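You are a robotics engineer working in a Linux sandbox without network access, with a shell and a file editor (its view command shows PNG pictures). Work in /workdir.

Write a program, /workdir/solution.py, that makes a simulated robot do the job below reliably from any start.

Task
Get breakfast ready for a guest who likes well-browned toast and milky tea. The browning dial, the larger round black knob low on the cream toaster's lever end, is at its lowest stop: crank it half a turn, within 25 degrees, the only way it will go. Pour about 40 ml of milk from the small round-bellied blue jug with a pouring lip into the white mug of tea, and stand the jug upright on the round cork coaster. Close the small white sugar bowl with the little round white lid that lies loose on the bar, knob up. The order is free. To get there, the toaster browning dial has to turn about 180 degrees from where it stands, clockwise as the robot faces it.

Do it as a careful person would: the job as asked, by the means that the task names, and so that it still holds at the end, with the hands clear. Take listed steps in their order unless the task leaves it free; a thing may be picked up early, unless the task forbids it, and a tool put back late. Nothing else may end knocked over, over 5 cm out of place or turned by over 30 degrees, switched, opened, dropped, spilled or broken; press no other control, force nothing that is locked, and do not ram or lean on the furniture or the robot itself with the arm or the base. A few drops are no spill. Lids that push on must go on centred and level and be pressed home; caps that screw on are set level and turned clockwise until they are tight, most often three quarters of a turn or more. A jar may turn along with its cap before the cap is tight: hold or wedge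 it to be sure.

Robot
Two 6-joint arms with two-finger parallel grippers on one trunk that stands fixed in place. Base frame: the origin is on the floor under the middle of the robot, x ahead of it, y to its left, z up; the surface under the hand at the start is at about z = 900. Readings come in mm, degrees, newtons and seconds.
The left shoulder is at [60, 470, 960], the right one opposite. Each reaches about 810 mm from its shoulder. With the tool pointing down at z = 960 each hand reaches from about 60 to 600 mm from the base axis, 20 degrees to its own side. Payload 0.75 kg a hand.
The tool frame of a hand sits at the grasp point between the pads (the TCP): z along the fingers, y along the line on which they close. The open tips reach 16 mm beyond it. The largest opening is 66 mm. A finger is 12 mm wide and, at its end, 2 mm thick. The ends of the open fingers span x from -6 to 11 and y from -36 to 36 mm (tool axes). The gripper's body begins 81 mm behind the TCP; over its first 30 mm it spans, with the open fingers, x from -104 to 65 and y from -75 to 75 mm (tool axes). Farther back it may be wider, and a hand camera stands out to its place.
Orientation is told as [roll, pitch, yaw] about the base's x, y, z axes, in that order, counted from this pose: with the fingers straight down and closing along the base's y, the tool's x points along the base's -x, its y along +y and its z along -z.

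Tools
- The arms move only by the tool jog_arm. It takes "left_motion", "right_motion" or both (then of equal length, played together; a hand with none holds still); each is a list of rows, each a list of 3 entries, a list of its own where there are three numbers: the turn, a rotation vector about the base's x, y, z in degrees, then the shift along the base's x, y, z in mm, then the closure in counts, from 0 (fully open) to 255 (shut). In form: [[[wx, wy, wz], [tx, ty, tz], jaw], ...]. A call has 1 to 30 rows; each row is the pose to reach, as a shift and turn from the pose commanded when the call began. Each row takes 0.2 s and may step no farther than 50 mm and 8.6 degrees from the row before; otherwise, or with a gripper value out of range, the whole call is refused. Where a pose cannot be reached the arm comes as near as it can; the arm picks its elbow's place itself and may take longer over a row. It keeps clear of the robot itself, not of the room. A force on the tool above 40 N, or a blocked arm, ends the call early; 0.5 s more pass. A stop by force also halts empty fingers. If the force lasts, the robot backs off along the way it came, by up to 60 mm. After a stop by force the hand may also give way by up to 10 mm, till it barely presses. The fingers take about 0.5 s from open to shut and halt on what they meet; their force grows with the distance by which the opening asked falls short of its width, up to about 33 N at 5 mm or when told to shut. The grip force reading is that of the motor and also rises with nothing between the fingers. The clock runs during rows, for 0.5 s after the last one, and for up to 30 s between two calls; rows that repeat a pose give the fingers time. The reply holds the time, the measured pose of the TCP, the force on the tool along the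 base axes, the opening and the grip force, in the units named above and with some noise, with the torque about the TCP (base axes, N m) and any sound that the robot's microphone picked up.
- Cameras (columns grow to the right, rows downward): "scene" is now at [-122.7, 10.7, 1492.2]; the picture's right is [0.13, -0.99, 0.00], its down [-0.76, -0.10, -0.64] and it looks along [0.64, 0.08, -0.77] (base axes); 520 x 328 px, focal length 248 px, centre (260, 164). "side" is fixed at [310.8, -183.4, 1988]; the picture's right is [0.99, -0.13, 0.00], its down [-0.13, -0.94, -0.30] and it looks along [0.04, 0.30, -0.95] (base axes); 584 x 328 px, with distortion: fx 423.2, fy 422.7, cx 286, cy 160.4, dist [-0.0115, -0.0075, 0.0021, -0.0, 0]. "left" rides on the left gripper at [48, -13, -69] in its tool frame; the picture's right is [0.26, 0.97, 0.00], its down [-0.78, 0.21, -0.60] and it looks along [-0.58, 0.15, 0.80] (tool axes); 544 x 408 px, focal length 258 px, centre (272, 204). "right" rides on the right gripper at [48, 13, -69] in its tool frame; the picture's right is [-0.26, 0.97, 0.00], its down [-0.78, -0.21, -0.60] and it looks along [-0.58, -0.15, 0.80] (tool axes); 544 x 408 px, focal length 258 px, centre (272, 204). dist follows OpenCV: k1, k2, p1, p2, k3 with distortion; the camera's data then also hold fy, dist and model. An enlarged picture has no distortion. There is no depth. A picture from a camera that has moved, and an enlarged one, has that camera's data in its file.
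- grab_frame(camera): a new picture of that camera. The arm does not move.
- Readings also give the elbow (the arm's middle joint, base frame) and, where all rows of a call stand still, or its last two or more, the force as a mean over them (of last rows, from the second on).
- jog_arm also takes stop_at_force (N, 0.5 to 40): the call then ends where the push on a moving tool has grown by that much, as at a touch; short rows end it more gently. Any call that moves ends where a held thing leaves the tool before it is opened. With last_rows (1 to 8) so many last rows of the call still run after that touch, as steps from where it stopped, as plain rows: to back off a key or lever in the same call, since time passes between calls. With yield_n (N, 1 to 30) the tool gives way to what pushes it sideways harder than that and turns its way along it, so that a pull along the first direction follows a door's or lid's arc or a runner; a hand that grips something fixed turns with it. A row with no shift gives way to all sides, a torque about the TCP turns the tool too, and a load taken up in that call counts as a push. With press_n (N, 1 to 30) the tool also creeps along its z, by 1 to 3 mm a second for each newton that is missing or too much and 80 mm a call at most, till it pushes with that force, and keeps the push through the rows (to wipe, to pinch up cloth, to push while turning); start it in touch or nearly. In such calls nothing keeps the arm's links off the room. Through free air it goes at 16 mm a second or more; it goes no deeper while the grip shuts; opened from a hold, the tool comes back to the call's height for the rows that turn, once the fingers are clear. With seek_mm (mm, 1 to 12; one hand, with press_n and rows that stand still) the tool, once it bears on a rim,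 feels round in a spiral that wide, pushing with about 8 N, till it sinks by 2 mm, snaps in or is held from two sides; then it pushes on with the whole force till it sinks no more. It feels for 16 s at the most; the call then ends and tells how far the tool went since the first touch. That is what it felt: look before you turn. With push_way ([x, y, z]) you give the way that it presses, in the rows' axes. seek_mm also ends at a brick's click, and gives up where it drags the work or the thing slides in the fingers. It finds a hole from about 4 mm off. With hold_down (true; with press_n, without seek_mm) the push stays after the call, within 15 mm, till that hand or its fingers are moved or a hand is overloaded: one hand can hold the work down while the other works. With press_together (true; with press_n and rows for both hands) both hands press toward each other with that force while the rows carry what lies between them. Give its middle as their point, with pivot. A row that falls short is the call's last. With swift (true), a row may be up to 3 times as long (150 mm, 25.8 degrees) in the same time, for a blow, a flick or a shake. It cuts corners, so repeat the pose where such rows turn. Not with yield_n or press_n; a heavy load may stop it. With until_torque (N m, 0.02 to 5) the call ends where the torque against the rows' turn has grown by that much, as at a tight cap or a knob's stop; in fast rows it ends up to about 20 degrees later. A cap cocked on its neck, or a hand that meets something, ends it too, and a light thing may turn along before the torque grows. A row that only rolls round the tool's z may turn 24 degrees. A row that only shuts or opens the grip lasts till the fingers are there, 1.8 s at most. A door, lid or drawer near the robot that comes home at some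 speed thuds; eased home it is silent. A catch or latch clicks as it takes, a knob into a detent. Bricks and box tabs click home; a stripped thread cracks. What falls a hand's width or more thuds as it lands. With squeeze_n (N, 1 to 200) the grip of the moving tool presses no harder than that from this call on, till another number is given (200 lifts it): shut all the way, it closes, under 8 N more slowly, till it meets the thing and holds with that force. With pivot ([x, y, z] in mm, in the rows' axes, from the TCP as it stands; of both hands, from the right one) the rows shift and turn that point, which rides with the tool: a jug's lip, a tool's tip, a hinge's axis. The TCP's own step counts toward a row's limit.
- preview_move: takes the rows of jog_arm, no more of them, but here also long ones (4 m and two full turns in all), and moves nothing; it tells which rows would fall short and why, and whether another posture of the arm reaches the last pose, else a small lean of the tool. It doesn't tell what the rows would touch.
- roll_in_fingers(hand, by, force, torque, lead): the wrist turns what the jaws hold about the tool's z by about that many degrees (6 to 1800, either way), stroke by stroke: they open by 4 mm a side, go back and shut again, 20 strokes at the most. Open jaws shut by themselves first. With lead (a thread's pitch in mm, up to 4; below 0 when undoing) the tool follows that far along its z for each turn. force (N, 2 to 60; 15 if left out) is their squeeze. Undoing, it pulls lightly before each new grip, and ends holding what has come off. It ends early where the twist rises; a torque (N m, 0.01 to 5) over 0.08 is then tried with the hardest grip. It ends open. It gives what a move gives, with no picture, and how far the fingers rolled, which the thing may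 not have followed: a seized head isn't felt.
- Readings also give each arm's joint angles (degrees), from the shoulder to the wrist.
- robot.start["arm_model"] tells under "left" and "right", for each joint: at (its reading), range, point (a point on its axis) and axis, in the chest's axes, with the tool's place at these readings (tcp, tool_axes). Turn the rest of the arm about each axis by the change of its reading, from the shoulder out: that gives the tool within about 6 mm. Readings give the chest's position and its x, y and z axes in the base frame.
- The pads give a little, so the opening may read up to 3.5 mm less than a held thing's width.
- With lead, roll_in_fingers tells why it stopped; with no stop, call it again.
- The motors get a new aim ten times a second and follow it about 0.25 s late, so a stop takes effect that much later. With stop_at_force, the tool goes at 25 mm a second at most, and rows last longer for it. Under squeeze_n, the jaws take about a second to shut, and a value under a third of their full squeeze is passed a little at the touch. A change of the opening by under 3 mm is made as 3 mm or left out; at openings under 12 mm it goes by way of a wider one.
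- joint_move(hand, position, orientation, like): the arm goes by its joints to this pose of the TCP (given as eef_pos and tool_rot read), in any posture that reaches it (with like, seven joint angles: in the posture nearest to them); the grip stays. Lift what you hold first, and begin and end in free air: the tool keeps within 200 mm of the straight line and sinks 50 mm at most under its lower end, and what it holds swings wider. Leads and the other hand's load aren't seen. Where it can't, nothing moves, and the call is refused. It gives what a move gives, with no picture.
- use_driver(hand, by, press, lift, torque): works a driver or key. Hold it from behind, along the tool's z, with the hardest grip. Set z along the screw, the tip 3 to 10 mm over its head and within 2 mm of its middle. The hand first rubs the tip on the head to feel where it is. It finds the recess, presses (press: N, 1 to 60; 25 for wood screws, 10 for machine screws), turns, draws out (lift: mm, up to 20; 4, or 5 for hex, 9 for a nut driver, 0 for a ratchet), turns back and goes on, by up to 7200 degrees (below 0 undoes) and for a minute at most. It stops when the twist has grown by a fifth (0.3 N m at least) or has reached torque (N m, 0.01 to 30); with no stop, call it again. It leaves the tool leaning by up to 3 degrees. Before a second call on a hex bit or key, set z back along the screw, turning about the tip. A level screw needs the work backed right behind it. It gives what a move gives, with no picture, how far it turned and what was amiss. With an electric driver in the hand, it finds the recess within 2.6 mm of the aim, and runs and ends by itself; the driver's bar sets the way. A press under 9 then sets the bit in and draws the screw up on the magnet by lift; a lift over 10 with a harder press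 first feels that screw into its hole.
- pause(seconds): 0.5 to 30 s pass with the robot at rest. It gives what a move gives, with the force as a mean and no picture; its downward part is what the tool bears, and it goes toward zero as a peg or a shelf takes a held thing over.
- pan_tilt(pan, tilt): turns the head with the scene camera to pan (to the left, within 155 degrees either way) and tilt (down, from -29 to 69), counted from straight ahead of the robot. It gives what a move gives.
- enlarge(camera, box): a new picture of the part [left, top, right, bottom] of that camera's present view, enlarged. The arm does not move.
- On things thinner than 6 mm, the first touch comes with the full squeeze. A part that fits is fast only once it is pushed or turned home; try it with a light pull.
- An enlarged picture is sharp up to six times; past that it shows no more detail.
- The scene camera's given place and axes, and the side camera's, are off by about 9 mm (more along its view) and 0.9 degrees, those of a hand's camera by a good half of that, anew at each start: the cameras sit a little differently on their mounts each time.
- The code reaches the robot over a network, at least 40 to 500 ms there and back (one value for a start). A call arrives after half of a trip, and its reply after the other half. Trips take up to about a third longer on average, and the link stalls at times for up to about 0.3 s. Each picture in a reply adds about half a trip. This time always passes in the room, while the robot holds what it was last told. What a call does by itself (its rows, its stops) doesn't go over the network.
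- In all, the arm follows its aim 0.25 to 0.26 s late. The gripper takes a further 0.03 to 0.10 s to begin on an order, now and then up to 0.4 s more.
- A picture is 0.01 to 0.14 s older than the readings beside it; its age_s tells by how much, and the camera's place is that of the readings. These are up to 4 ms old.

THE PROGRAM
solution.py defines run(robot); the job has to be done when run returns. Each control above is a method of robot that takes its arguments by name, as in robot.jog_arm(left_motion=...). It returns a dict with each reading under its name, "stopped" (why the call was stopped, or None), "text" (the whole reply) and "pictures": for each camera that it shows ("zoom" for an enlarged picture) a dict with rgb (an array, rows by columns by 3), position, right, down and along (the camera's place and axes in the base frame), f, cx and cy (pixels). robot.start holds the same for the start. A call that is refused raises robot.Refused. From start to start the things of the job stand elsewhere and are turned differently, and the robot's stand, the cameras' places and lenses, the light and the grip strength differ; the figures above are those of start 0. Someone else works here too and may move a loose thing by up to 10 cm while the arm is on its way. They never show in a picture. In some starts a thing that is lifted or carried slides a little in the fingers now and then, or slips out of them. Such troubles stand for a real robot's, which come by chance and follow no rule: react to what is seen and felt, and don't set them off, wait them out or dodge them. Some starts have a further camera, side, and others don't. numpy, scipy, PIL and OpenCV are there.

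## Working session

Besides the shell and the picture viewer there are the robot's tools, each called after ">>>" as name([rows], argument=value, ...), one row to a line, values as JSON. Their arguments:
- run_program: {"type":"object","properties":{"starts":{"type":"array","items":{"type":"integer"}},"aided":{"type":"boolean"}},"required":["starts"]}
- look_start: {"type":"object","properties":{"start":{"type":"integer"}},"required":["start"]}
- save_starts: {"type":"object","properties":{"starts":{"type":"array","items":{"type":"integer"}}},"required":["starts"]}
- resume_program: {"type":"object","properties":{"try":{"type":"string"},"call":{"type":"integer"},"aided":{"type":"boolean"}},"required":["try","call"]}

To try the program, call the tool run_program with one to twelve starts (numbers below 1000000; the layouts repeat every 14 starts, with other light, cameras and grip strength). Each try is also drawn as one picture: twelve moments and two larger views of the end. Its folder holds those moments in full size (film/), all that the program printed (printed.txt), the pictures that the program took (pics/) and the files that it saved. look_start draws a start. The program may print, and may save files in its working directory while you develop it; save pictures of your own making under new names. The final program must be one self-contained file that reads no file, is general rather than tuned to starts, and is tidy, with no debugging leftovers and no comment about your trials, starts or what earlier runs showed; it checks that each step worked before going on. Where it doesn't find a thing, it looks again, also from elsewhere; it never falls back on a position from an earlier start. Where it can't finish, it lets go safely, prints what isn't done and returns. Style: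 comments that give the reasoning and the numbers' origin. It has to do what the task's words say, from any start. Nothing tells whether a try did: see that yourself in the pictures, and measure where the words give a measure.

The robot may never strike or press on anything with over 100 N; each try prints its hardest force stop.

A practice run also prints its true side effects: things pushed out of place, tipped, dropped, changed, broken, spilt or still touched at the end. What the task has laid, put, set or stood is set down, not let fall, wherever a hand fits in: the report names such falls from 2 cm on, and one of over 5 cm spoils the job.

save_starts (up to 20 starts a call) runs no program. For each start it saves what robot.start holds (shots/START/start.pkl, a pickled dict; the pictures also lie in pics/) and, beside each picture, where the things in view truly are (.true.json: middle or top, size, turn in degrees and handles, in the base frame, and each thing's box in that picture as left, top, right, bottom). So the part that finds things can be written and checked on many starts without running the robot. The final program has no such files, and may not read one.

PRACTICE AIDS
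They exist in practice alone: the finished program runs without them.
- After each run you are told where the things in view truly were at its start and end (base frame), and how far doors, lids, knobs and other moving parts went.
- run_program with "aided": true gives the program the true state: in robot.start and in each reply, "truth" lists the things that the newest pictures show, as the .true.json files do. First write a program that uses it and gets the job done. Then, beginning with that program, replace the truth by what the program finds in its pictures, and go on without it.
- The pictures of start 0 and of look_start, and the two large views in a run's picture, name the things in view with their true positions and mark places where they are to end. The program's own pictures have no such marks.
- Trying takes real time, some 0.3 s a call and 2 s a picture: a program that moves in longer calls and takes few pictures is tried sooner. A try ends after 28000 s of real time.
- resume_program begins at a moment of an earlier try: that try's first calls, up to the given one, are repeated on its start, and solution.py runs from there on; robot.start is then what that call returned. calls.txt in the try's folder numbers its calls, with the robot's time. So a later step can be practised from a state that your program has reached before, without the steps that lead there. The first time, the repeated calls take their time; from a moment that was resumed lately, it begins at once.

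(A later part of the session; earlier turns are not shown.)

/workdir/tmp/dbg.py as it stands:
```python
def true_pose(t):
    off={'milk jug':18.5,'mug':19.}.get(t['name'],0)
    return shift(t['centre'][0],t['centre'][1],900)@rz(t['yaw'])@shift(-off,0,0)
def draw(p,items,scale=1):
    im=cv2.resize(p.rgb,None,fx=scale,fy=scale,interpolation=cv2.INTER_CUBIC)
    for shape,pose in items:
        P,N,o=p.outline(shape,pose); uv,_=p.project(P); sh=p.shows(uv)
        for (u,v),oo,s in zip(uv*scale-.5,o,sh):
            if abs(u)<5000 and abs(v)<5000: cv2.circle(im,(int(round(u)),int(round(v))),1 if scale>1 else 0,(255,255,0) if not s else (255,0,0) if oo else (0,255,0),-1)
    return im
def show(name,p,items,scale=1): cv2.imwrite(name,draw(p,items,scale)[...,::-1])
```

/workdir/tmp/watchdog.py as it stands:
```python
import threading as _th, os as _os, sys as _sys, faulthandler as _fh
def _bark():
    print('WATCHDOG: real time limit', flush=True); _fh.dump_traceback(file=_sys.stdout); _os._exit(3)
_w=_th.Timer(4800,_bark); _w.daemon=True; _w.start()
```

```bash
cd /workdir && ls && wc -l src/*.py && cat build.sh && ls runs | tail -12
```

```text
__pycache__
build.sh
old
pics
runs
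shots
solution.py
src
start0
tmp
  156 src/a_geometry.py
  177 src/b_shapes.py
  208 src/c_fit.py
  309 src/d_arm.py
  114 src/e_things.py
  329 src/f_bar.py
  339 src/g_milk.py
  101 src/h_dial.py
   92 src/i_lid.py
   39 src/z_run.py
 1864 total
#!/bin/bash
# dev build: ./build.sh [tmp/xN.py]     final build: ./build.sh final
cd /workdir
if [ "$1" = final ]; then cat src/*.py > solution.py; else cat tmp/watchdog.py src/*.py tmp/dbg.py tmp/dev.py "$@" > solution.py; fi; python3 -m py_compile solution.py
022_start58
022_start59
022_start60
022_start61
023_start15
023_start17
023_start21
023_start22
023_start26
023_start29
023_start39
023_start5
```

```bash
cd /workdir && cat src/h_dial.py && cat src/z_run.py
```

```text
# -------------------------------------------------------------------- dial

class Dial:
    """Turns the browning dial in strokes, and reads its white mark after each.

    The dial is only 38 mm above the bar, too low for a level hand. So the fingers
    dip by 30 degrees, the most at which the hand stays clear of the toaster's
    lever, and the hand swings on a cone about the dial's axis.
    """

    name = "the dial"
    GOAL, NEAR_ENOUGH = 180, 8  # the task allows 25
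    DIP, GAP = 30, 2.0  # gap: from the fingers' upper corners to the toaster
    ROLLS = np.arange(-30, 36, 5)  # farther round, the hand comes within 10 mm of the bar

    def __init__(self, bar, milk):
        self.bar, self.toaster, self.milk = bar, bar.toaster, milk
        self.mark, self.turned = None, 0.0

    def tool(self, roll, back=0):
        """The way back rises steeply, to lift the wrist over what stands behind it."""
        axis = self.toaster.pose @ shift(0, 0, DIAL_HEIGHT) @ rx(roll)
        return axis @ shift(-self.GAP - 0.7 * back, 0, 1 + 0.7 * back) @ pointing(0, self.DIP) @ shift(1.1, 0, -16)

    def plan(self):
        """The best free stroke: its first and last roll, the roll to come and go at, the arm and its wrist's bend."""
        plans = []
        for arm in self.bar.arms:
            for bent in (-1, 1):
                q = arm.solve(np.stack([self.tool(self.ROLLS, back) for back in (0, 10, 35, 70)]), bent)
                ease = np.minimum(arm.slack(q) + 3, self.bar.clearance(arm, q, ignore=[self.toaster]))
                for i, j in zip(*np.triu_indices(len(self.ROLLS), 3)):
                    entry = i + ease[:, i:j + 1].min(0).argmax()
                    least = min(ease[:2, i:j + 1].min(), ease[:, entry].min())
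                    strokes = np.ceil(self.GOAL / (self.ROLLS[j] - self.ROLLS[i]))
                    if least > 7:
                        plans.append((3 * strokes - min(least, 16), (*self.ROLLS[[i, j, entry]], arm, bent)))
        return self.bar.choose(plans)

    def read_mark(self, picture):
        """Follows the white line that runs from 3 to 10 mm out on the dial's face."""
        angles = np.arange(0, 360, 2)
        face = self.toaster.pose @ shift(-DIAL_DEPTH, 0, DIAL_HEIGHT)
        pixels, _ = picture.project(apply(face @ rx(angles), [(0, 0, r) for r in np.arange(4.5, 9)]))
        light = np.sort(picture.sample(pixels)[..., 0] - 9 * ~picture.shows(pixels), 1)[:, 1:-1].mean(1)
        light = np.maximum(light - np.median(light), 0)
        if light.max() < 0.15:  # even in the hand's shadow it gives 0.4
            raise Trouble("the dial's mark is not to be seen")
        off = wrap(angles - angles[light.argmax()])
        mark = angles[light.argmax()] + np.average(off, weights=light ** 2 * (abs(off) < 25))
        if self.mark is not None:
            self.turned += wrap(mark - self.mark)
        self.mark = mark

    def swing(self, arm, start, end, back, pace):
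        if abs(end - start) > 1:
            arm.follow(arm.solve(self.tool(np.linspace(start, end, 13)[1:], back)), pace)

    def lack(self):
        return f"the dial has turned {self.turned:.0f} degrees" * bool(abs(self.GOAL - self.turned) > self.NEAR_ENOUGH)

    def do(self):
        bar = self.bar
        bar.need(self.toaster)
        plan = self.plan()
        if not plan:
            # The hand is 180 wide, and the jug's handle stands 75 off its axis.
            if not bar.jug.seen or abs(bar.jug.pose[1, 3] - self.toaster.pose[1, 3]) > 180:
                raise Blocked("there is no room for a hand at the dial")
            bar.need(bar.mug, bar.coaster)
            self.milk.do(lambda places: abs(places[:, 1, 3] - self.toaster.pose[1, 3]) > 190)
            return
        first, last, entry, arm, bent = plan
        bar.travel(arm, self.tool(entry, 110), bent)
        arm.set_jaw(AJAR)
        for back in (45, 10):
            bar.expect(arm, self.toaster)
            arm.glide(self.tool(entry, back), 10)
        self.read_mark(bar.expect(arm, self.toaster))
        roll = entry
        for _ in range(16):
            if not self.lack():
                break
            rest = self.GOAL - self.turned
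            stroke = rest / np.ceil(abs(rest) / (last - first + 3))
            start = (first + last - stroke) / 2
            self.swing(arm, roll, start, 10, 25)
            bar.expect(arm, self.toaster)
            arm.glide(self.tool(start), 5)
            bar.expect(arm, self.toaster)
            arm.settle(self.tool(start), (0, 0, 12))
            arm.set_jaw(SHUT)
            roll = start + stroke * (arm.width > 12)  # narrower, the fingers have missed the dial
            self.swing(arm, start, roll, 0, 18)
            arm.set_jaw(AJAR)
            arm.glide(self.tool(roll, 10), 8)
            self.read_mark(bar.expect(arm, self.toaster))
        self.swing(arm, roll, entry, 10, 25)
        bar.withdraw(arm)


# --------------------------------------------------------------- the whole job

def work(bar, job):
    """Works at a job till a look shows it done. Tells what it still lacks, and whether a hand was put to it."""
    lack, worked, troubles = f"{job.name} could not be checked", False, []
    for tries_left in reversed(range(7)):  # the milk alone may need three holds
        bar.repeats = troubles.count(troubles[-1]) - 1 if troubles else 0
        try:
            lack = job.lack()
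            if not lack or not tries_left:
                break
            job.do()
            troubles.clear()
        except Blocked as blocked:
            return f"{lack} ({blocked})", worked
        except Trouble as trouble:
            print(f"Trouble with {job.name}: {trouble}.")
            troubles.append(str(trouble))
            bar.let_go()
        worked = True
        bar.update()
    return lack, worked


def run(robot):
    bar = Bar(robot)
    milk = Milk(bar)
    dial = Dial(bar, milk)
    with suppress(Trouble):
        bar.begin()
    for _ in range(3):  # later rounds check that all still holds, and retry what was blocked
        # The dial comes first, since the coaster often lies in front of it.
        lacks, worked = zip(*[work(bar, job) for job in (dial, milk, Lid(bar))])
        if not any(worked):
            break
    if any(lacks):
        print(f"Not done: {'; '.join(filter(None, lacks))}.")
    else:
        print(f"Done: dial turned {dial.turned:.0f} degrees, {milk.poured:.0f} ml poured, jug and lid in place.")
```

```bash
cd /workdir && cat src/a_geometry.py src/b_shapes.py src/c_fit.py
```

```text
"""Breakfast: turn up the toaster, pour milk into the tea, close the sugar bowl.

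Each thing is known by its shape. The head camera finds it, and the hand's
camera fits that shape again close up, which also tells how far the hand truly
is from where the motors say. Every step is judged by a new look, and the next
one is planned from what that look shows.

Lengths are in mm, angles in degrees; a pose is a 4 x 4 matrix in the base frame.
"""
from contextlib import suppress
from functools import cached_property

import cv2
import numpy as np
from scipy.interpolate import CubicSpline, PchipInterpolator
from scipy.spatial.transform import Rotation

inv, norm = np.linalg.inv, np.linalg.norm

COUNTER = 900.0  # height of the bar, from the robot's description


class Trouble(Exception):
    """A step did not work out; the text says what was seen or felt."""


class Moved(Trouble):
    """A thing is not where it was last seen."""

    def __init__(self, thing):
        super().__init__(f"the {thing.name} is not where it was")
        self.thing = thing


class Blocked(Trouble):
    """Trying again is of no use until something else has changed."""


# ---------------------------------------------------------------- geometry
# These helpers also take arrays of angles and stacks of poses.

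def unit(v):
    v = np.asarray(v, float)
    return v / np.maximum(norm(v, axis=-1, keepdims=True), 1e-9)


def wrap(angle):
    return (angle + 180) % 360 - 180


def bearing(v):
    return np.degrees(np.arctan2(v[..., 1], v[..., 0]))


def shift(x, y, z):
    place = np.stack(np.broadcast_arrays(x, y, z), -1)
    pose = np.tile(np.eye(4), place.shape[:-1] + (1, 1))
    pose[..., :3, 3] = place
    return pose


def turn(i, j, angle):
    """The turn that takes axis i toward axis j."""
    angle = np.radians(angle)
    pose = np.tile(np.eye(4), np.shape(angle) + (1, 1))
    pose[..., i, i] = pose[..., j, j] = np.cos(angle)
    pose[..., j, i], pose[..., i, j] = np.sin(angle), -np.sin(angle)
    return pose


def rx(angle):
    return turn(1, 2, angle)


def ry(angle):
    return turn(2, 0, angle)


def rz(angle):
    return turn(0, 1, angle)


def origin(pose):
    return pose[..., :3, 3]


def rotate(pose, vectors):
    return np.asarray(vectors, float) @ np.swapaxes(pose[..., :3, :3], -1, -2)


def apply(pose, points):
    """A point, or rows of points, of the pose's own frame in the outer frame."""
    moved = rotate(pose, points)
    return moved + (origin(pose) if np.ndim(points) == 1 else origin(pose)[..., None, :])


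def nudge(pose, step):
    """The pose after a step: shift and rotation vector about its own origin."""
    step = np.asarray(step, float)
    spin = Rotation.from_rotvec(step[..., 3:].reshape(-1, 3), degrees=True).as_matrix()
    spun = spin.reshape(step.shape[:-1] + (3, 3)) @ pose[..., :3, :3]
    moved = shift(*np.moveaxis(origin(pose) + step[..., :3], -1, 0))
    moved[..., :3, :3] = spun
    return moved


def step_between(start, end):
    """The step that nudges start onto end."""
    spin = end[..., :3, :3] @ np.swapaxes(start[..., :3, :3], -1, -2)
    spin = Rotation.from_matrix(spin.reshape(-1, 3, 3)).as_rotvec(degrees=True)
    offset = origin(end) - origin(start)
    return np.concatenate([offset, spin.reshape(offset.shape)], -1)


def lever(arm):
    """Turns a step about one point into the same step about a point `arm` away."""
    matrix = np.eye(6)
    matrix[:3, 3:] = np.radians(np.cross(np.eye(3), arm)).T
    return matrix


def straight(start, end, count):
    return nudge(start, np.linspace(0, 1, count)[:, None] * step_between(start, end))


def heading(pose):
    return bearing(pose[..., :3, 0])


def lean(pose):
    return np.degrees(np.arccos(np.clip(pose[..., 2, 2], -1, 1)))


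def standing(pose, height):
    """The same place and heading, but upright and at that height."""
    return shift(pose[0, 3], pose[1, 3], height) @ rz(heading(pose))


def pointing(azimuth, dip):
    """Fingers toward azimuth and `dip` below level, the hand's camera under them."""
    return rz(azimuth) @ ry(90 + np.asarray(dip))


def spread(*sigmas):
    """Covariance of independent errors."""
    return np.diag(np.square(sigmas, dtype=float))


def grid(*axes):
    return np.stack(np.meshgrid(*axes, indexing="ij"), -1).reshape(-1, len(axes)).astype(float)


def around_zero(reach, step):
    return np.arange(-int(reach / step), int(reach / step) + 1) * step


# ------------------------------------------------------------------ shapes
# A shape tells which edges it shows to an eye: points on them, their outward
# normals, and which of them have the background on the outer side. Its tint is
# the way in which it differs from that background (lighter, bluer, greener).

def smoothed(points, pieces, kind):
    points = np.asarray(points, float)
    knots = np.r_[0, np.cumsum(norm(np.diff(points, axis=0), axis=1) ** 0.7)]
    places = np.arange((len(points) - 1) * pieces + 1) / pieces
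    return kind(knots, points)(np.interp(places, np.arange(len(points)), knots))


class Turned:
    """A body turned about z, perhaps with a handle toward +x and a lip toward -x.

    profile: (radius, height) up the outside and down the inside.
    handle: (x, height) along its middle; tube: its half thickness and half width.
    lip: how far it stands out, its angular half width, the height where it begins.
    """

    FINE = 4  # cells per mm in the tables that tell inside from outside

    def __init__(self, profile, tint, handle=None, tube=None, lip=None):
        self.tint, self.tube, self.lip = unit(tint), tube, lip
        profile = smoothed(profile, 5, PchipInterpolator)
        self.radius, self.height = profile.max(0)
        self.middle = np.array([0, 0, self.height / 2])
        r, z = profile.T[..., None]
        a = np.radians(np.arange(0, 361, 5))
        r = r + self.bulge(a, z)
        self.skins = [np.stack([r * np.cos(a), r * np.sin(a), z + 0 * a], -1)]
        self.section = np.zeros((150 * self.FINE, 100 * self.FINE), np.uint8)
        closed = np.r_[profile, [[0, profile[-1, 1]], [0, profile[0, 1]]]]
        cv2.fillPoly(self.section, [np.int32(closed * self.FINE * 16)], 1, shift=4)
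        if handle:
            line = smoothed(handle, 8, CubicSpline)
            middle = np.insert(line, 1, 0, axis=1)[:, None]
            across = np.cross([0, -1, 0], unit(np.gradient(middle, axis=0)))
            a = np.radians(np.arange(0, 361, 20))[:, None]
            self.skins.append(middle + across * tube[0] * np.cos(a) - np.array([0, tube[1], 0]) * np.sin(a))
            drawn = cv2.polylines(np.ones_like(self.section), [np.int32(line * self.FINE * 16)], False, 0, shift=4)
            self.from_handle = cv2.distanceTransform(drawn, cv2.DIST_L2, 5) / self.FINE
        self.normals = [unit(np.cross(np.gradient(s, axis=1), np.gradient(s, axis=0))) for s in self.skins]
        self.parts = [s[::3, ::2].reshape(-1, 3) for s in self.skins]

    def bulge(self, angle, z):
        if not self.lip:
            return 0 * angle * z
        size, width, begin = self.lip
        aside = wrap(np.degrees(angle) - 180)
        rise = np.clip((z - begin) / (self.height - begin), 0, 1.2)
        return size * np.exp(-(aside / width) ** 2) * rise ** 1.2

    def inside(self, points):
        x, y, z = np.moveaxis(points, -1, 0)
        r = np.hypot(x, y) - self.bulge(np.arctan2(y, x), z)
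        rows, columns = self.section.shape
        row, at_r, at_x = (np.clip(v * self.FINE + 0.5, 0, n - 1).astype(int)
                           for v, n in ((z, rows), (r, columns), (x, columns)))
        hit = self.section[row, at_r] > 0
        if self.tube:
            hit |= np.hypot(self.from_handle[row, at_x] / self.tube[0], y / self.tube[1]) < 1
        return hit & (z >= 0)

    def edges(self, eye, gap):
        # An edge lies wherever the skin turns away from the eye.
        found = []
        for skin, normal in zip(self.skins, self.normals):
            facing = np.sum(normal * (skin - eye), -1)
            both = np.dstack([skin, normal])
            for di, dj in ((1, 0), (0, 1)):
                here, there = facing[:len(facing) - di, :facing.shape[1] - dj], facing[di:, dj:]
                i, j = np.nonzero(here * there < 0)
                share = (here[i, j] / (here[i, j] - there[i, j]))[:, None]
                found.append(both[i, j] * (1 - share) + both[i + di, j + dj] * share)
        found = np.vstack(found)
        _, sparse = np.unique(np.round(found[:, :3] / gap) @ [1, 1e3, 1e6], return_index=True)
        points, normals = found[sparse, :3], unit(found[sparse, 3:])
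        rays = unit(eye - points) * np.r_[0.5, 2:130:2][:, None, None]
        seen = ~self.inside(points + 0.7 * normals + rays).any(0)
        outer = ~self.inside(points + 1.2 * normals - rays).any(0)
        return points[seen], normals[seen], outer[seen]


class Lines:
    """Straight edges, each as its two ends and a direction out of the thing."""

    def __init__(self, lines, tint):
        self.tint, self.lines = unit(tint), np.array(lines, float)

    def edges(self, eye, gap):
        points, normals = [], []
        for start, end, out in self.lines:
            count = int(norm(end - start) / gap) + 1
            along = start + (end - start) * (np.arange(count)[:, None] + 0.5) / count
            normal = unit(np.cross(end - start, along - eye))
            points.append(along)
            normals.append(normal * np.sign(normal @ out)[:, None])
        points = np.vstack(points)
        return points, np.vstack(normals), np.ones(len(points), bool)


class Silhouettes:
    """The outer edges of several shapes of one tint, each with its pose."""

    def __init__(self, middle, *members):
        self.members, self.tint, self.middle = members, members[0][0].tint, np.array(middle, float)

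    def edges(self, eye, gap):
        found = []
        for shape, pose in self.members:
            points, normals, outer = shape.edges(apply(inv(pose), eye), 0.7 * gap)
            found.append((apply(pose, points[outer]), rotate(pose, normals[outer]), outer[outer]))
        return [np.concatenate(column) for column in zip(*found)]


# The crockery's measures are those of its outlines in calibrated pictures.
WHITE, BLUE, CORK, BLACK = (1, 0.7, 0), (0, 1, 0), (1, -0.5, 0), (-1, 0, 0)
JUG_PROFILE = [
    (20, 0), (26.4, 0), (27.8, 1.5), (31.1, 10.9), (34.4, 21.2), (37.3, 35), (36.1, 46.9), (32.5, 62.2),
    (30.2, 73.2), (29.2, 81.6), (29.8, 91), (31, 98.4), (30.6, 99.4), (29.4, 100), (28.3, 99.4), (27.8, 98.2),
    (26.6, 91), (25.8, 82), (26.3, 73), (28.2, 62), (32.3, 46.9), (34.4, 34), (31.8, 21), (24, 5)]
MUG_PROFILE = [
    (25, 0), (32.7, 0), (36.3, 2), (37.6, 5.6), (38.4, 45), (39.1, 85), (39.2, 93), (38.3, 94.2), (36.7, 95),
    (35.8, 94.3), (35.1, 93), (34.1, 85), (33.7, 45), (33, 10)]
JUG = Turned(JUG_PROFILE, BLUE, tube=(4.1, 6.5), lip=(8.4, 19.7, 67.6), handle=[
    (27.6, 75.3), (35.3, 83.2), (46.1, 87.7), (65, 79.9), (71, 62.5), (62.9, 44.9), (50, 32.1), (33, 23.4)])
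MUG = Turned(MUG_PROFILE, WHITE, tube=(4.5, 7.5), handle=[
    (37.9, 72.6), (44.6, 79), (53.7, 80.4), (66.7, 69.6), (70, 53.6), (64.1, 38.5), (52.2, 23.8), (36, 17.5)])
SEAT = 58.0  # height of the lid's underside when its brim lies on the bowl's rim
BOWL_SIDE = [(20, 0), (28.4, 0), (28.6, 0.9), (29.5, 4.2), (35, 12), (42.4, 23.1), (44.4, 33.7), (41.8, 45.7),
             (38.9, 54.8), (37.9, 58.2), (38.8, 63.3)]
LID_TOP = [(38.9, 8.6), (38.3, 10.3), (30.1, 13.5), (18.1, 17.3), (8.2, 19.5), (5.9, 20.6), (5.1, 23.7),
           (7.5, 26.6), (9.8, 30.5), (8.4, 34.5), (5.1, 36), (0, 36)]
BOWL = Turned(BOWL_SIDE + [(38.3, 64.3), (36.4, 65), (35.2, 64), (34.4, 62.5), (33.9, 58.1), (36.4, 53.3), (40, 40)],
              WHITE)
LID = Turned([(28, 0), (32.2, 0), (33, 1), (33, 6), (34, 7), (38.3, 7)] + LID_TOP, WHITE)
CLOSED_BOWL = Turned(BOWL_SIDE + [(radius, SEAT + height) for radius, height in LID_TOP], WHITE)
COASTER = Turned([(40, 0), (49, 0), (50, 1), (50, 5), (49, 6), (40, 6)], CORK)


# The toaster is known by the black parts of its lever end: dial, cancel button,
# the lever's slot and the plinth. The origin is on the bar below the dial, in
# the plane of that end; x goes into the toaster.
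DIAL_HEIGHT, DIAL_RADIUS, DIAL_DEPTH = 38.0, 11.8, 9.8
DIAL = Turned([(9, 0), (11.5, 0), (DIAL_RADIUS, 0.3), (11.4, 5), (11.1, 8.6), (9.9, DIAL_DEPTH), (0, DIAL_DEPTH)], BLACK)
BUTTON = Turned([(3, 0), (6, 0), (6.3, 0.3), (6.3, 3), (5.1, 4.2), (0, 4.2)], BLACK)
PANEL = Silhouettes(
    (0, 20, 50), (DIAL, shift(0, 0, DIAL_HEIGHT) @ ry(-90)), (BUTTON, shift(0, 60, 38.5) @ ry(-90)),
    (Lines([[(-0.7, 33.7, 73), (-0.7, 33.7, 120), (0, 1, 0)], [(-0.7, 26.3, 73), (-0.7, 26.3, 120), (0, -1, 0)],
            [(-0.7, 27.3, 72.8), (-0.7, 32.7, 72.8), (0, 0, -1)], [(0, -10, 16.6), (0, 70, 16.6), (0, 0, 1)]], BLACK),
     np.eye(4)))


def finger_points(points, width):
    """Both fingers' points in the tool frame; y is given from the pad outward."""
    return [(np.array(points, float) + [0, width / 2, 0]) * [1, side, 1] for side in (1, -1)]


def finger_edges(width):
    """The outline of the fingers' front halves, measured like the crockery."""
    ends = [(8.6, 2, 16), (15.7, 16.5, -18), (7.6, -0.1, 16), (-0.1, -0.1, 16.2), (-1.1, -0.1, 16.2), (-23, 6, -45)]
    lines = []
    for side, p in zip((1, -1), finger_points(ends, width)):
        lines += [(p[0], p[1], (1, side, 0)), (p[2], p[3], (0, -side, 1)), (p[4], p[5], (-1, -side, 0))]
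    return Lines(lines, BLACK)


def finger_parts(width):
    """Convex pieces that cover the fingers: the blades and their roots."""
    blade = [(9, 0, 16), (9, 2, 16), (-1, 0, 16), (-1, 2, 16), (22, 5, -45), (22, 28, -45), (-23, 6, -45),
             (-23, 28, -45)]
    root = [(16, 3, -18), (16, 16, -18), (29, 5, -37), (29, 24, -37), (30, 6, -52), (30, 26, -52), (-26, 7, -55),
            (-26, 30, -55), (10, 7, -70), (10, 30, -70), (-26, 9, -85), (-26, 30, -85)]
    return finger_points(blade, width) + finger_points(root, width)


# ------------------------------------------------ fitting shapes to pictures

def camera_pose(data):
    pose = shift(*data["position"])
    pose[:3, :3] = np.transpose([data["right"], data["down"], data["along"]])
    return pose


class Picture:
    """A picture, its camera's pose, and a mask of what is not to be looked at."""

    def __init__(self, data, pose):
        self.rgb, self.pose = np.asarray(data["rgb"]), pose
        self.f, self.centre = data["f"], np.array([data["cx"], data["cy"]])
        self.size = np.array(self.rgb.shape[1::-1])
        # Differences of logarithms don't depend on brightness or colour cast.
        red, green, blue = cv2.split(np.log(cv2.GaussianBlur(np.float32(self.rgb), (0, 0), 0.8) + 20))
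        self.tones = np.dstack([(red + green + blue) / 3, 1.5 * (blue - red), 1.5 * (green - (red + blue) / 2)])
        self.hidden = np.ones(self.rgb.shape[:2], np.uint8)
        self.hidden[3:-3, 3:-3] = 0
        self.gradients = {}

    @property
    def eye(self):
        return origin(self.pose)

    def project(self, points):
        local = apply(inv(self.pose), points)
        depth = np.maximum(local[..., 2], 1)
        return self.centre + self.f * local[..., :2] / depth[..., None], depth

    def hide(self, pose, parts):
        for part in parts:
            pixels, depth = self.project(apply(pose, part))
            if np.any(depth > 3):
                hull = cv2.convexHull(np.int32(np.clip(pixels[depth > 3], -2e4, 2e4)))
                cv2.fillConvexPoly(self.hidden, hull, 1)
                cv2.polylines(self.hidden, [hull], True, 1, 6)
        self.gradients = {}

    def shows(self, pixels):
        u, v = np.moveaxis(np.clip(pixels, 0, self.size - 1).astype(int), -1, 0)
        return self.hidden[v, u] == 0

    def sample(self, pixels):
        return cv2.remap(self.tones, np.float32(pixels - 0.5), None, cv2.INTER_LINEAR,
                         borderMode=cv2.BORDER_REPLICATE)

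    def outline(self, shape, pose, gap=2.0):
        """The shape's edges: points, normals in the picture, and which are outer."""
        points, normals, outer = shape.edges(apply(inv(pose), self.eye), gap)
        return apply(pose, points), unit(rotate(inv(self.pose) @ pose, normals)[:, :2]), outer

    def slopes(self, coarse):
        """The tones' gradients along the columns and rows, at 1/coarse the size."""
        if coarse not in self.gradients:
            tones = self.tones
            if coarse > 1:
                tones = cv2.resize(cv2.GaussianBlur(tones, (0, 0), 0.7 * coarse), None, fx=1 / coarse, fy=1 / coarse,
                                   interpolation=cv2.INTER_AREA)
            slopes = np.dstack(np.gradient(tones, axis=(1, 0)))
            slopes[cv2.resize(self.hidden, tones.shape[1::-1], interpolation=cv2.INTER_NEAREST) > 0] = 0
            slopes[[0, -1]] = slopes[:, [0, -1]] = 0
            self.gradients[coarse] = slopes
        return self.gradients[coarse]


def tint_bonus(change, tint):
    """1 for an edge whose inner side has the thing's tint, down to 0.1 for the reverse."""
    return 0.55 + 0.45 * np.clip(2 * unit(change) @ tint, -1, 1)


def rate(picture, shape, pose, offsets, step):
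    """For each offset, the share of the shape's edges that have a match within about `step`."""
    points, normals, outer = picture.outline(shape, pose, max(3.0, step))
    local = apply(inv(picture.pose), points)
    coarse = max(1, round(0.7 * step * picture.f / max(np.median(local[:, 2]), 20)))
    slopes = picture.slopes(coarse)
    offsets, score = rotate(inv(picture.pose), offsets), 0
    for point, (nu, nv), is_outer in zip(local, normals, outer):
        moved = point + offsets
        pixels = (picture.centre + picture.f * moved[:, :2] / np.maximum(moved[:, 2:], 1)) / coarse
        u, v = np.clip(pixels, 0, np.array(slopes.shape[1::-1]) - 1).astype(int).T
        du, dv = np.split(slopes[v, u], 2, axis=1)
        across, along = -(nu * du + nv * dv), nu * dv - nv * du
        power = np.sum(across ** 2, 1)
        match = power / (power + 4 * np.sum(along ** 2, 1) + 0.03 ** 2)  # 0.03: well over the grain
        score = score + (match * tint_bonus(across, shape.tint) if is_outer else match)
    return score / len(points)


def nearest_edges(picture, pixels, normals, outer, tint, reach):
    """Pixels to the best edge along each normal, and how clear that edge is (0 to 1)."""
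    step = max(0.5, reach / 16)
    offsets = around_zero(reach + step, step)
    lines = pixels[:, None] + offsets[:, None] * normals[:, None]
    aside = 1.5 * normals[:, None, ::-1] * [-1, 1]
    tones = sum(picture.sample(lines + k * aside) for k in (-1, 0, 1)) / 3
    change, offsets = (tones[:, :-2] - tones[:, 2:]) / (2 * step), offsets[1:-1]
    strength = norm(change, axis=-1) * np.where(outer[:, None], tint_bonus(change, tint), 1)
    before, here, after = strength[:, :-2], strength[:, 1:-1], strength[:, 2:]
    offsets, peak = offsets[1:-1], (here >= before) & (here > after)
    best = np.argmax(peak * np.sqrt(here) * np.exp(-0.8 * (offsets / reach) ** 2), 1)
    before, here, after, peak = (a[np.arange(len(best)), best] for a in (before, here, after, peak))
    fine = np.clip(0.5 * (before - after) / np.minimum(before - 2 * here + after, -1e-9), -0.5, 0.5)
    return offsets[best] + step * fine, peak * np.clip((here - 0.008) / 0.03, 0, 1)


def evidence(picture, shape, pose):
    """Edges that have a match count for the pose, those in view without one against it."""
    points, normals, outer = picture.outline(shape, pose)
    pixels, depth = picture.project(points)
    scale = picture.f / np.median(depth)
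    miss, clear = nearest_edges(picture, pixels, normals, outer, shape.tint, max(2, 2.5 * scale))
    return np.sum((np.sqrt(clear) * np.exp(-(miss / scale / 1.3) ** 2) - 0.4) * picture.shows(pixels))


class Fit:
    """A shape's pose in a picture, pulled from `start` onto the nearest edges.

    prior, cov: the pose that was expected and its uncertainty. `quality` is the
    share of the edges in view that match within 0.6 mm, `seen` the share in view.
    """

    def __init__(self, picture, shape, start, prior, cov, reaches=(5, 4, 3, 2, 1.5, 1, 1)):
        self.shape, self.pose, self.cov, self.quality, self.seen = shape, start, cov, 0.0, 0.0
        weight = inv(cov)
        for reach in reaches:
            points, normals, outer = picture.outline(shape, self.pose)
            pixels, depth = picture.project(points)
            shown = picture.shows(pixels)
            if shown.sum() < 12:
                self.quality = 0.0
                break
            points, normals, outer, pixels, depth = (a[shown] for a in (points, normals, outer, pixels, depth))
            # How many pixels each edge point moves along its normal per mm of the thing.
            slant = np.sum(normals * (pixels - picture.centre), 1)
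            gain = rotate(picture.pose, np.c_[picture.f * normals, -slant]) / depth[:, None]
            scale = norm(gain, axis=1)
            miss, clear = nearest_edges(picture, pixels, normals, outer, shape.tint, max(2, reach * np.median(scale)))
            miss, gain = miss / scale, gain / scale[:, None]
            slope = np.c_[gain, np.radians(np.cross(points - origin(self.pose), gain))]
            pull, step = weight @ step_between(self.pose, prior), np.zeros(6)
            for width in reach / np.array([2, 3, 4, 4]):
                # Stray edges count for little; neighbours share their errors, hence the 4.
                trust = clear / (1 + ((miss - slope @ step) / width) ** 2) ** 2 / max(width, 0.5) ** 2 / 4
                self.cov = inv((slope.T * trust) @ slope + weight)
                step = self.cov @ ((slope.T * trust) @ miss + pull)
            self.pose, self.seen = nudge(self.pose, step), shown.mean()
            self.quality = np.mean(clear * (abs(miss - slope @ step) < 0.6))
        self.step = step_between(prior, self.pose)
        self.surprise = np.sqrt(self.step @ weight @ self.step)  # in standard deviations

    def merit(self):
        return self.quality * np.sqrt(self.seen) - 0.004 * self.surprise ** 2


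def peaks(places, scores, count, apart):
    """Indices of the best scores whose places lie at least `apart` from each other."""
    scores, best = scores.copy(), []
    for _ in range(count):
        best.append(int(scores.argmax()))
        scores[norm(places - places[best[-1]], axis=1) < apart] = -np.inf
    return best


def locate(picture, shape, prior, cov):
    """The best fit within three standard deviations of the prior pose."""
    middle = apply(prior, shape.middle)
    to_middle = lever(middle - origin(prior))
    place_cov = (to_middle @ cov @ to_middle.T)[:3, :3]
    ray = unit(middle - picture.eye)
    side = unit(np.cross(ray, picture.pose[:3, 1]))
    axes = np.array([side, np.cross(ray, side), ray])
    reach = np.minimum(3 * np.sqrt(np.diag(axes @ place_cov @ axes.T)), 60)
    starts = [prior]
    if reach.max() > 5:
        in_depth = max(3, 0.025 * norm(middle - picture.eye))  # changes the apparent size by 2.5 %
        offsets = grid(*map(around_zero, reach, (2, 2, in_depth))) @ axes
        scores = rate(picture, shape, prior, offsets, 2)
        # Give each offset the turn that most likely comes with it.
        likely = cov @ to_middle[:3].T @ inv(place_cov)
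        starts += [nudge(prior, likely @ offsets[i]) for i in peaks(offsets, scores, 3, 6)]
    return max((Fit(picture, shape, start, prior, cov) for start in starts), key=Fit.merit)


def in_fingers(picture, shape, tool, grip):
    """The fit of a held thing that last had the pose `grip` in the tool frame.

    From this near, the right fit has a quality of 0.8 or more. Under that, the
    thing may have slid between the pads, or swung about the line that joins them.
    """
    def doubt(pose, mm, degrees):
        matrix = lever(origin(pose) - origin(tool))
        return matrix @ spread(mm, mm, mm, degrees, degrees, degrees) @ matrix.T

    best = locate(picture, shape, tool @ grip, doubt(tool @ grip, 2, 3))
    slides = rotate(tool, grid(around_zero(12, 1.5), around_zero(1.5, 1.5), around_zero(15, 1.5)))
    for _ in range(2):
        if best.quality < 0.8:
            fits = [best]
            for start in tool @ ry(around_zero(30, 6)) @ inv(tool) @ best.pose:
                start = shift(*slides[rate(picture, shape, start, slides, 1.5).argmax()]) @ start
                fits.append(Fit(picture, shape, start, start, doubt(start, 4, 8), (4, 3, 3, 2, 2, 1.5, 1, 1)))
            best = max(fits, key=lambda fit: evidence(picture, shape, fit.pose))
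    return best
```

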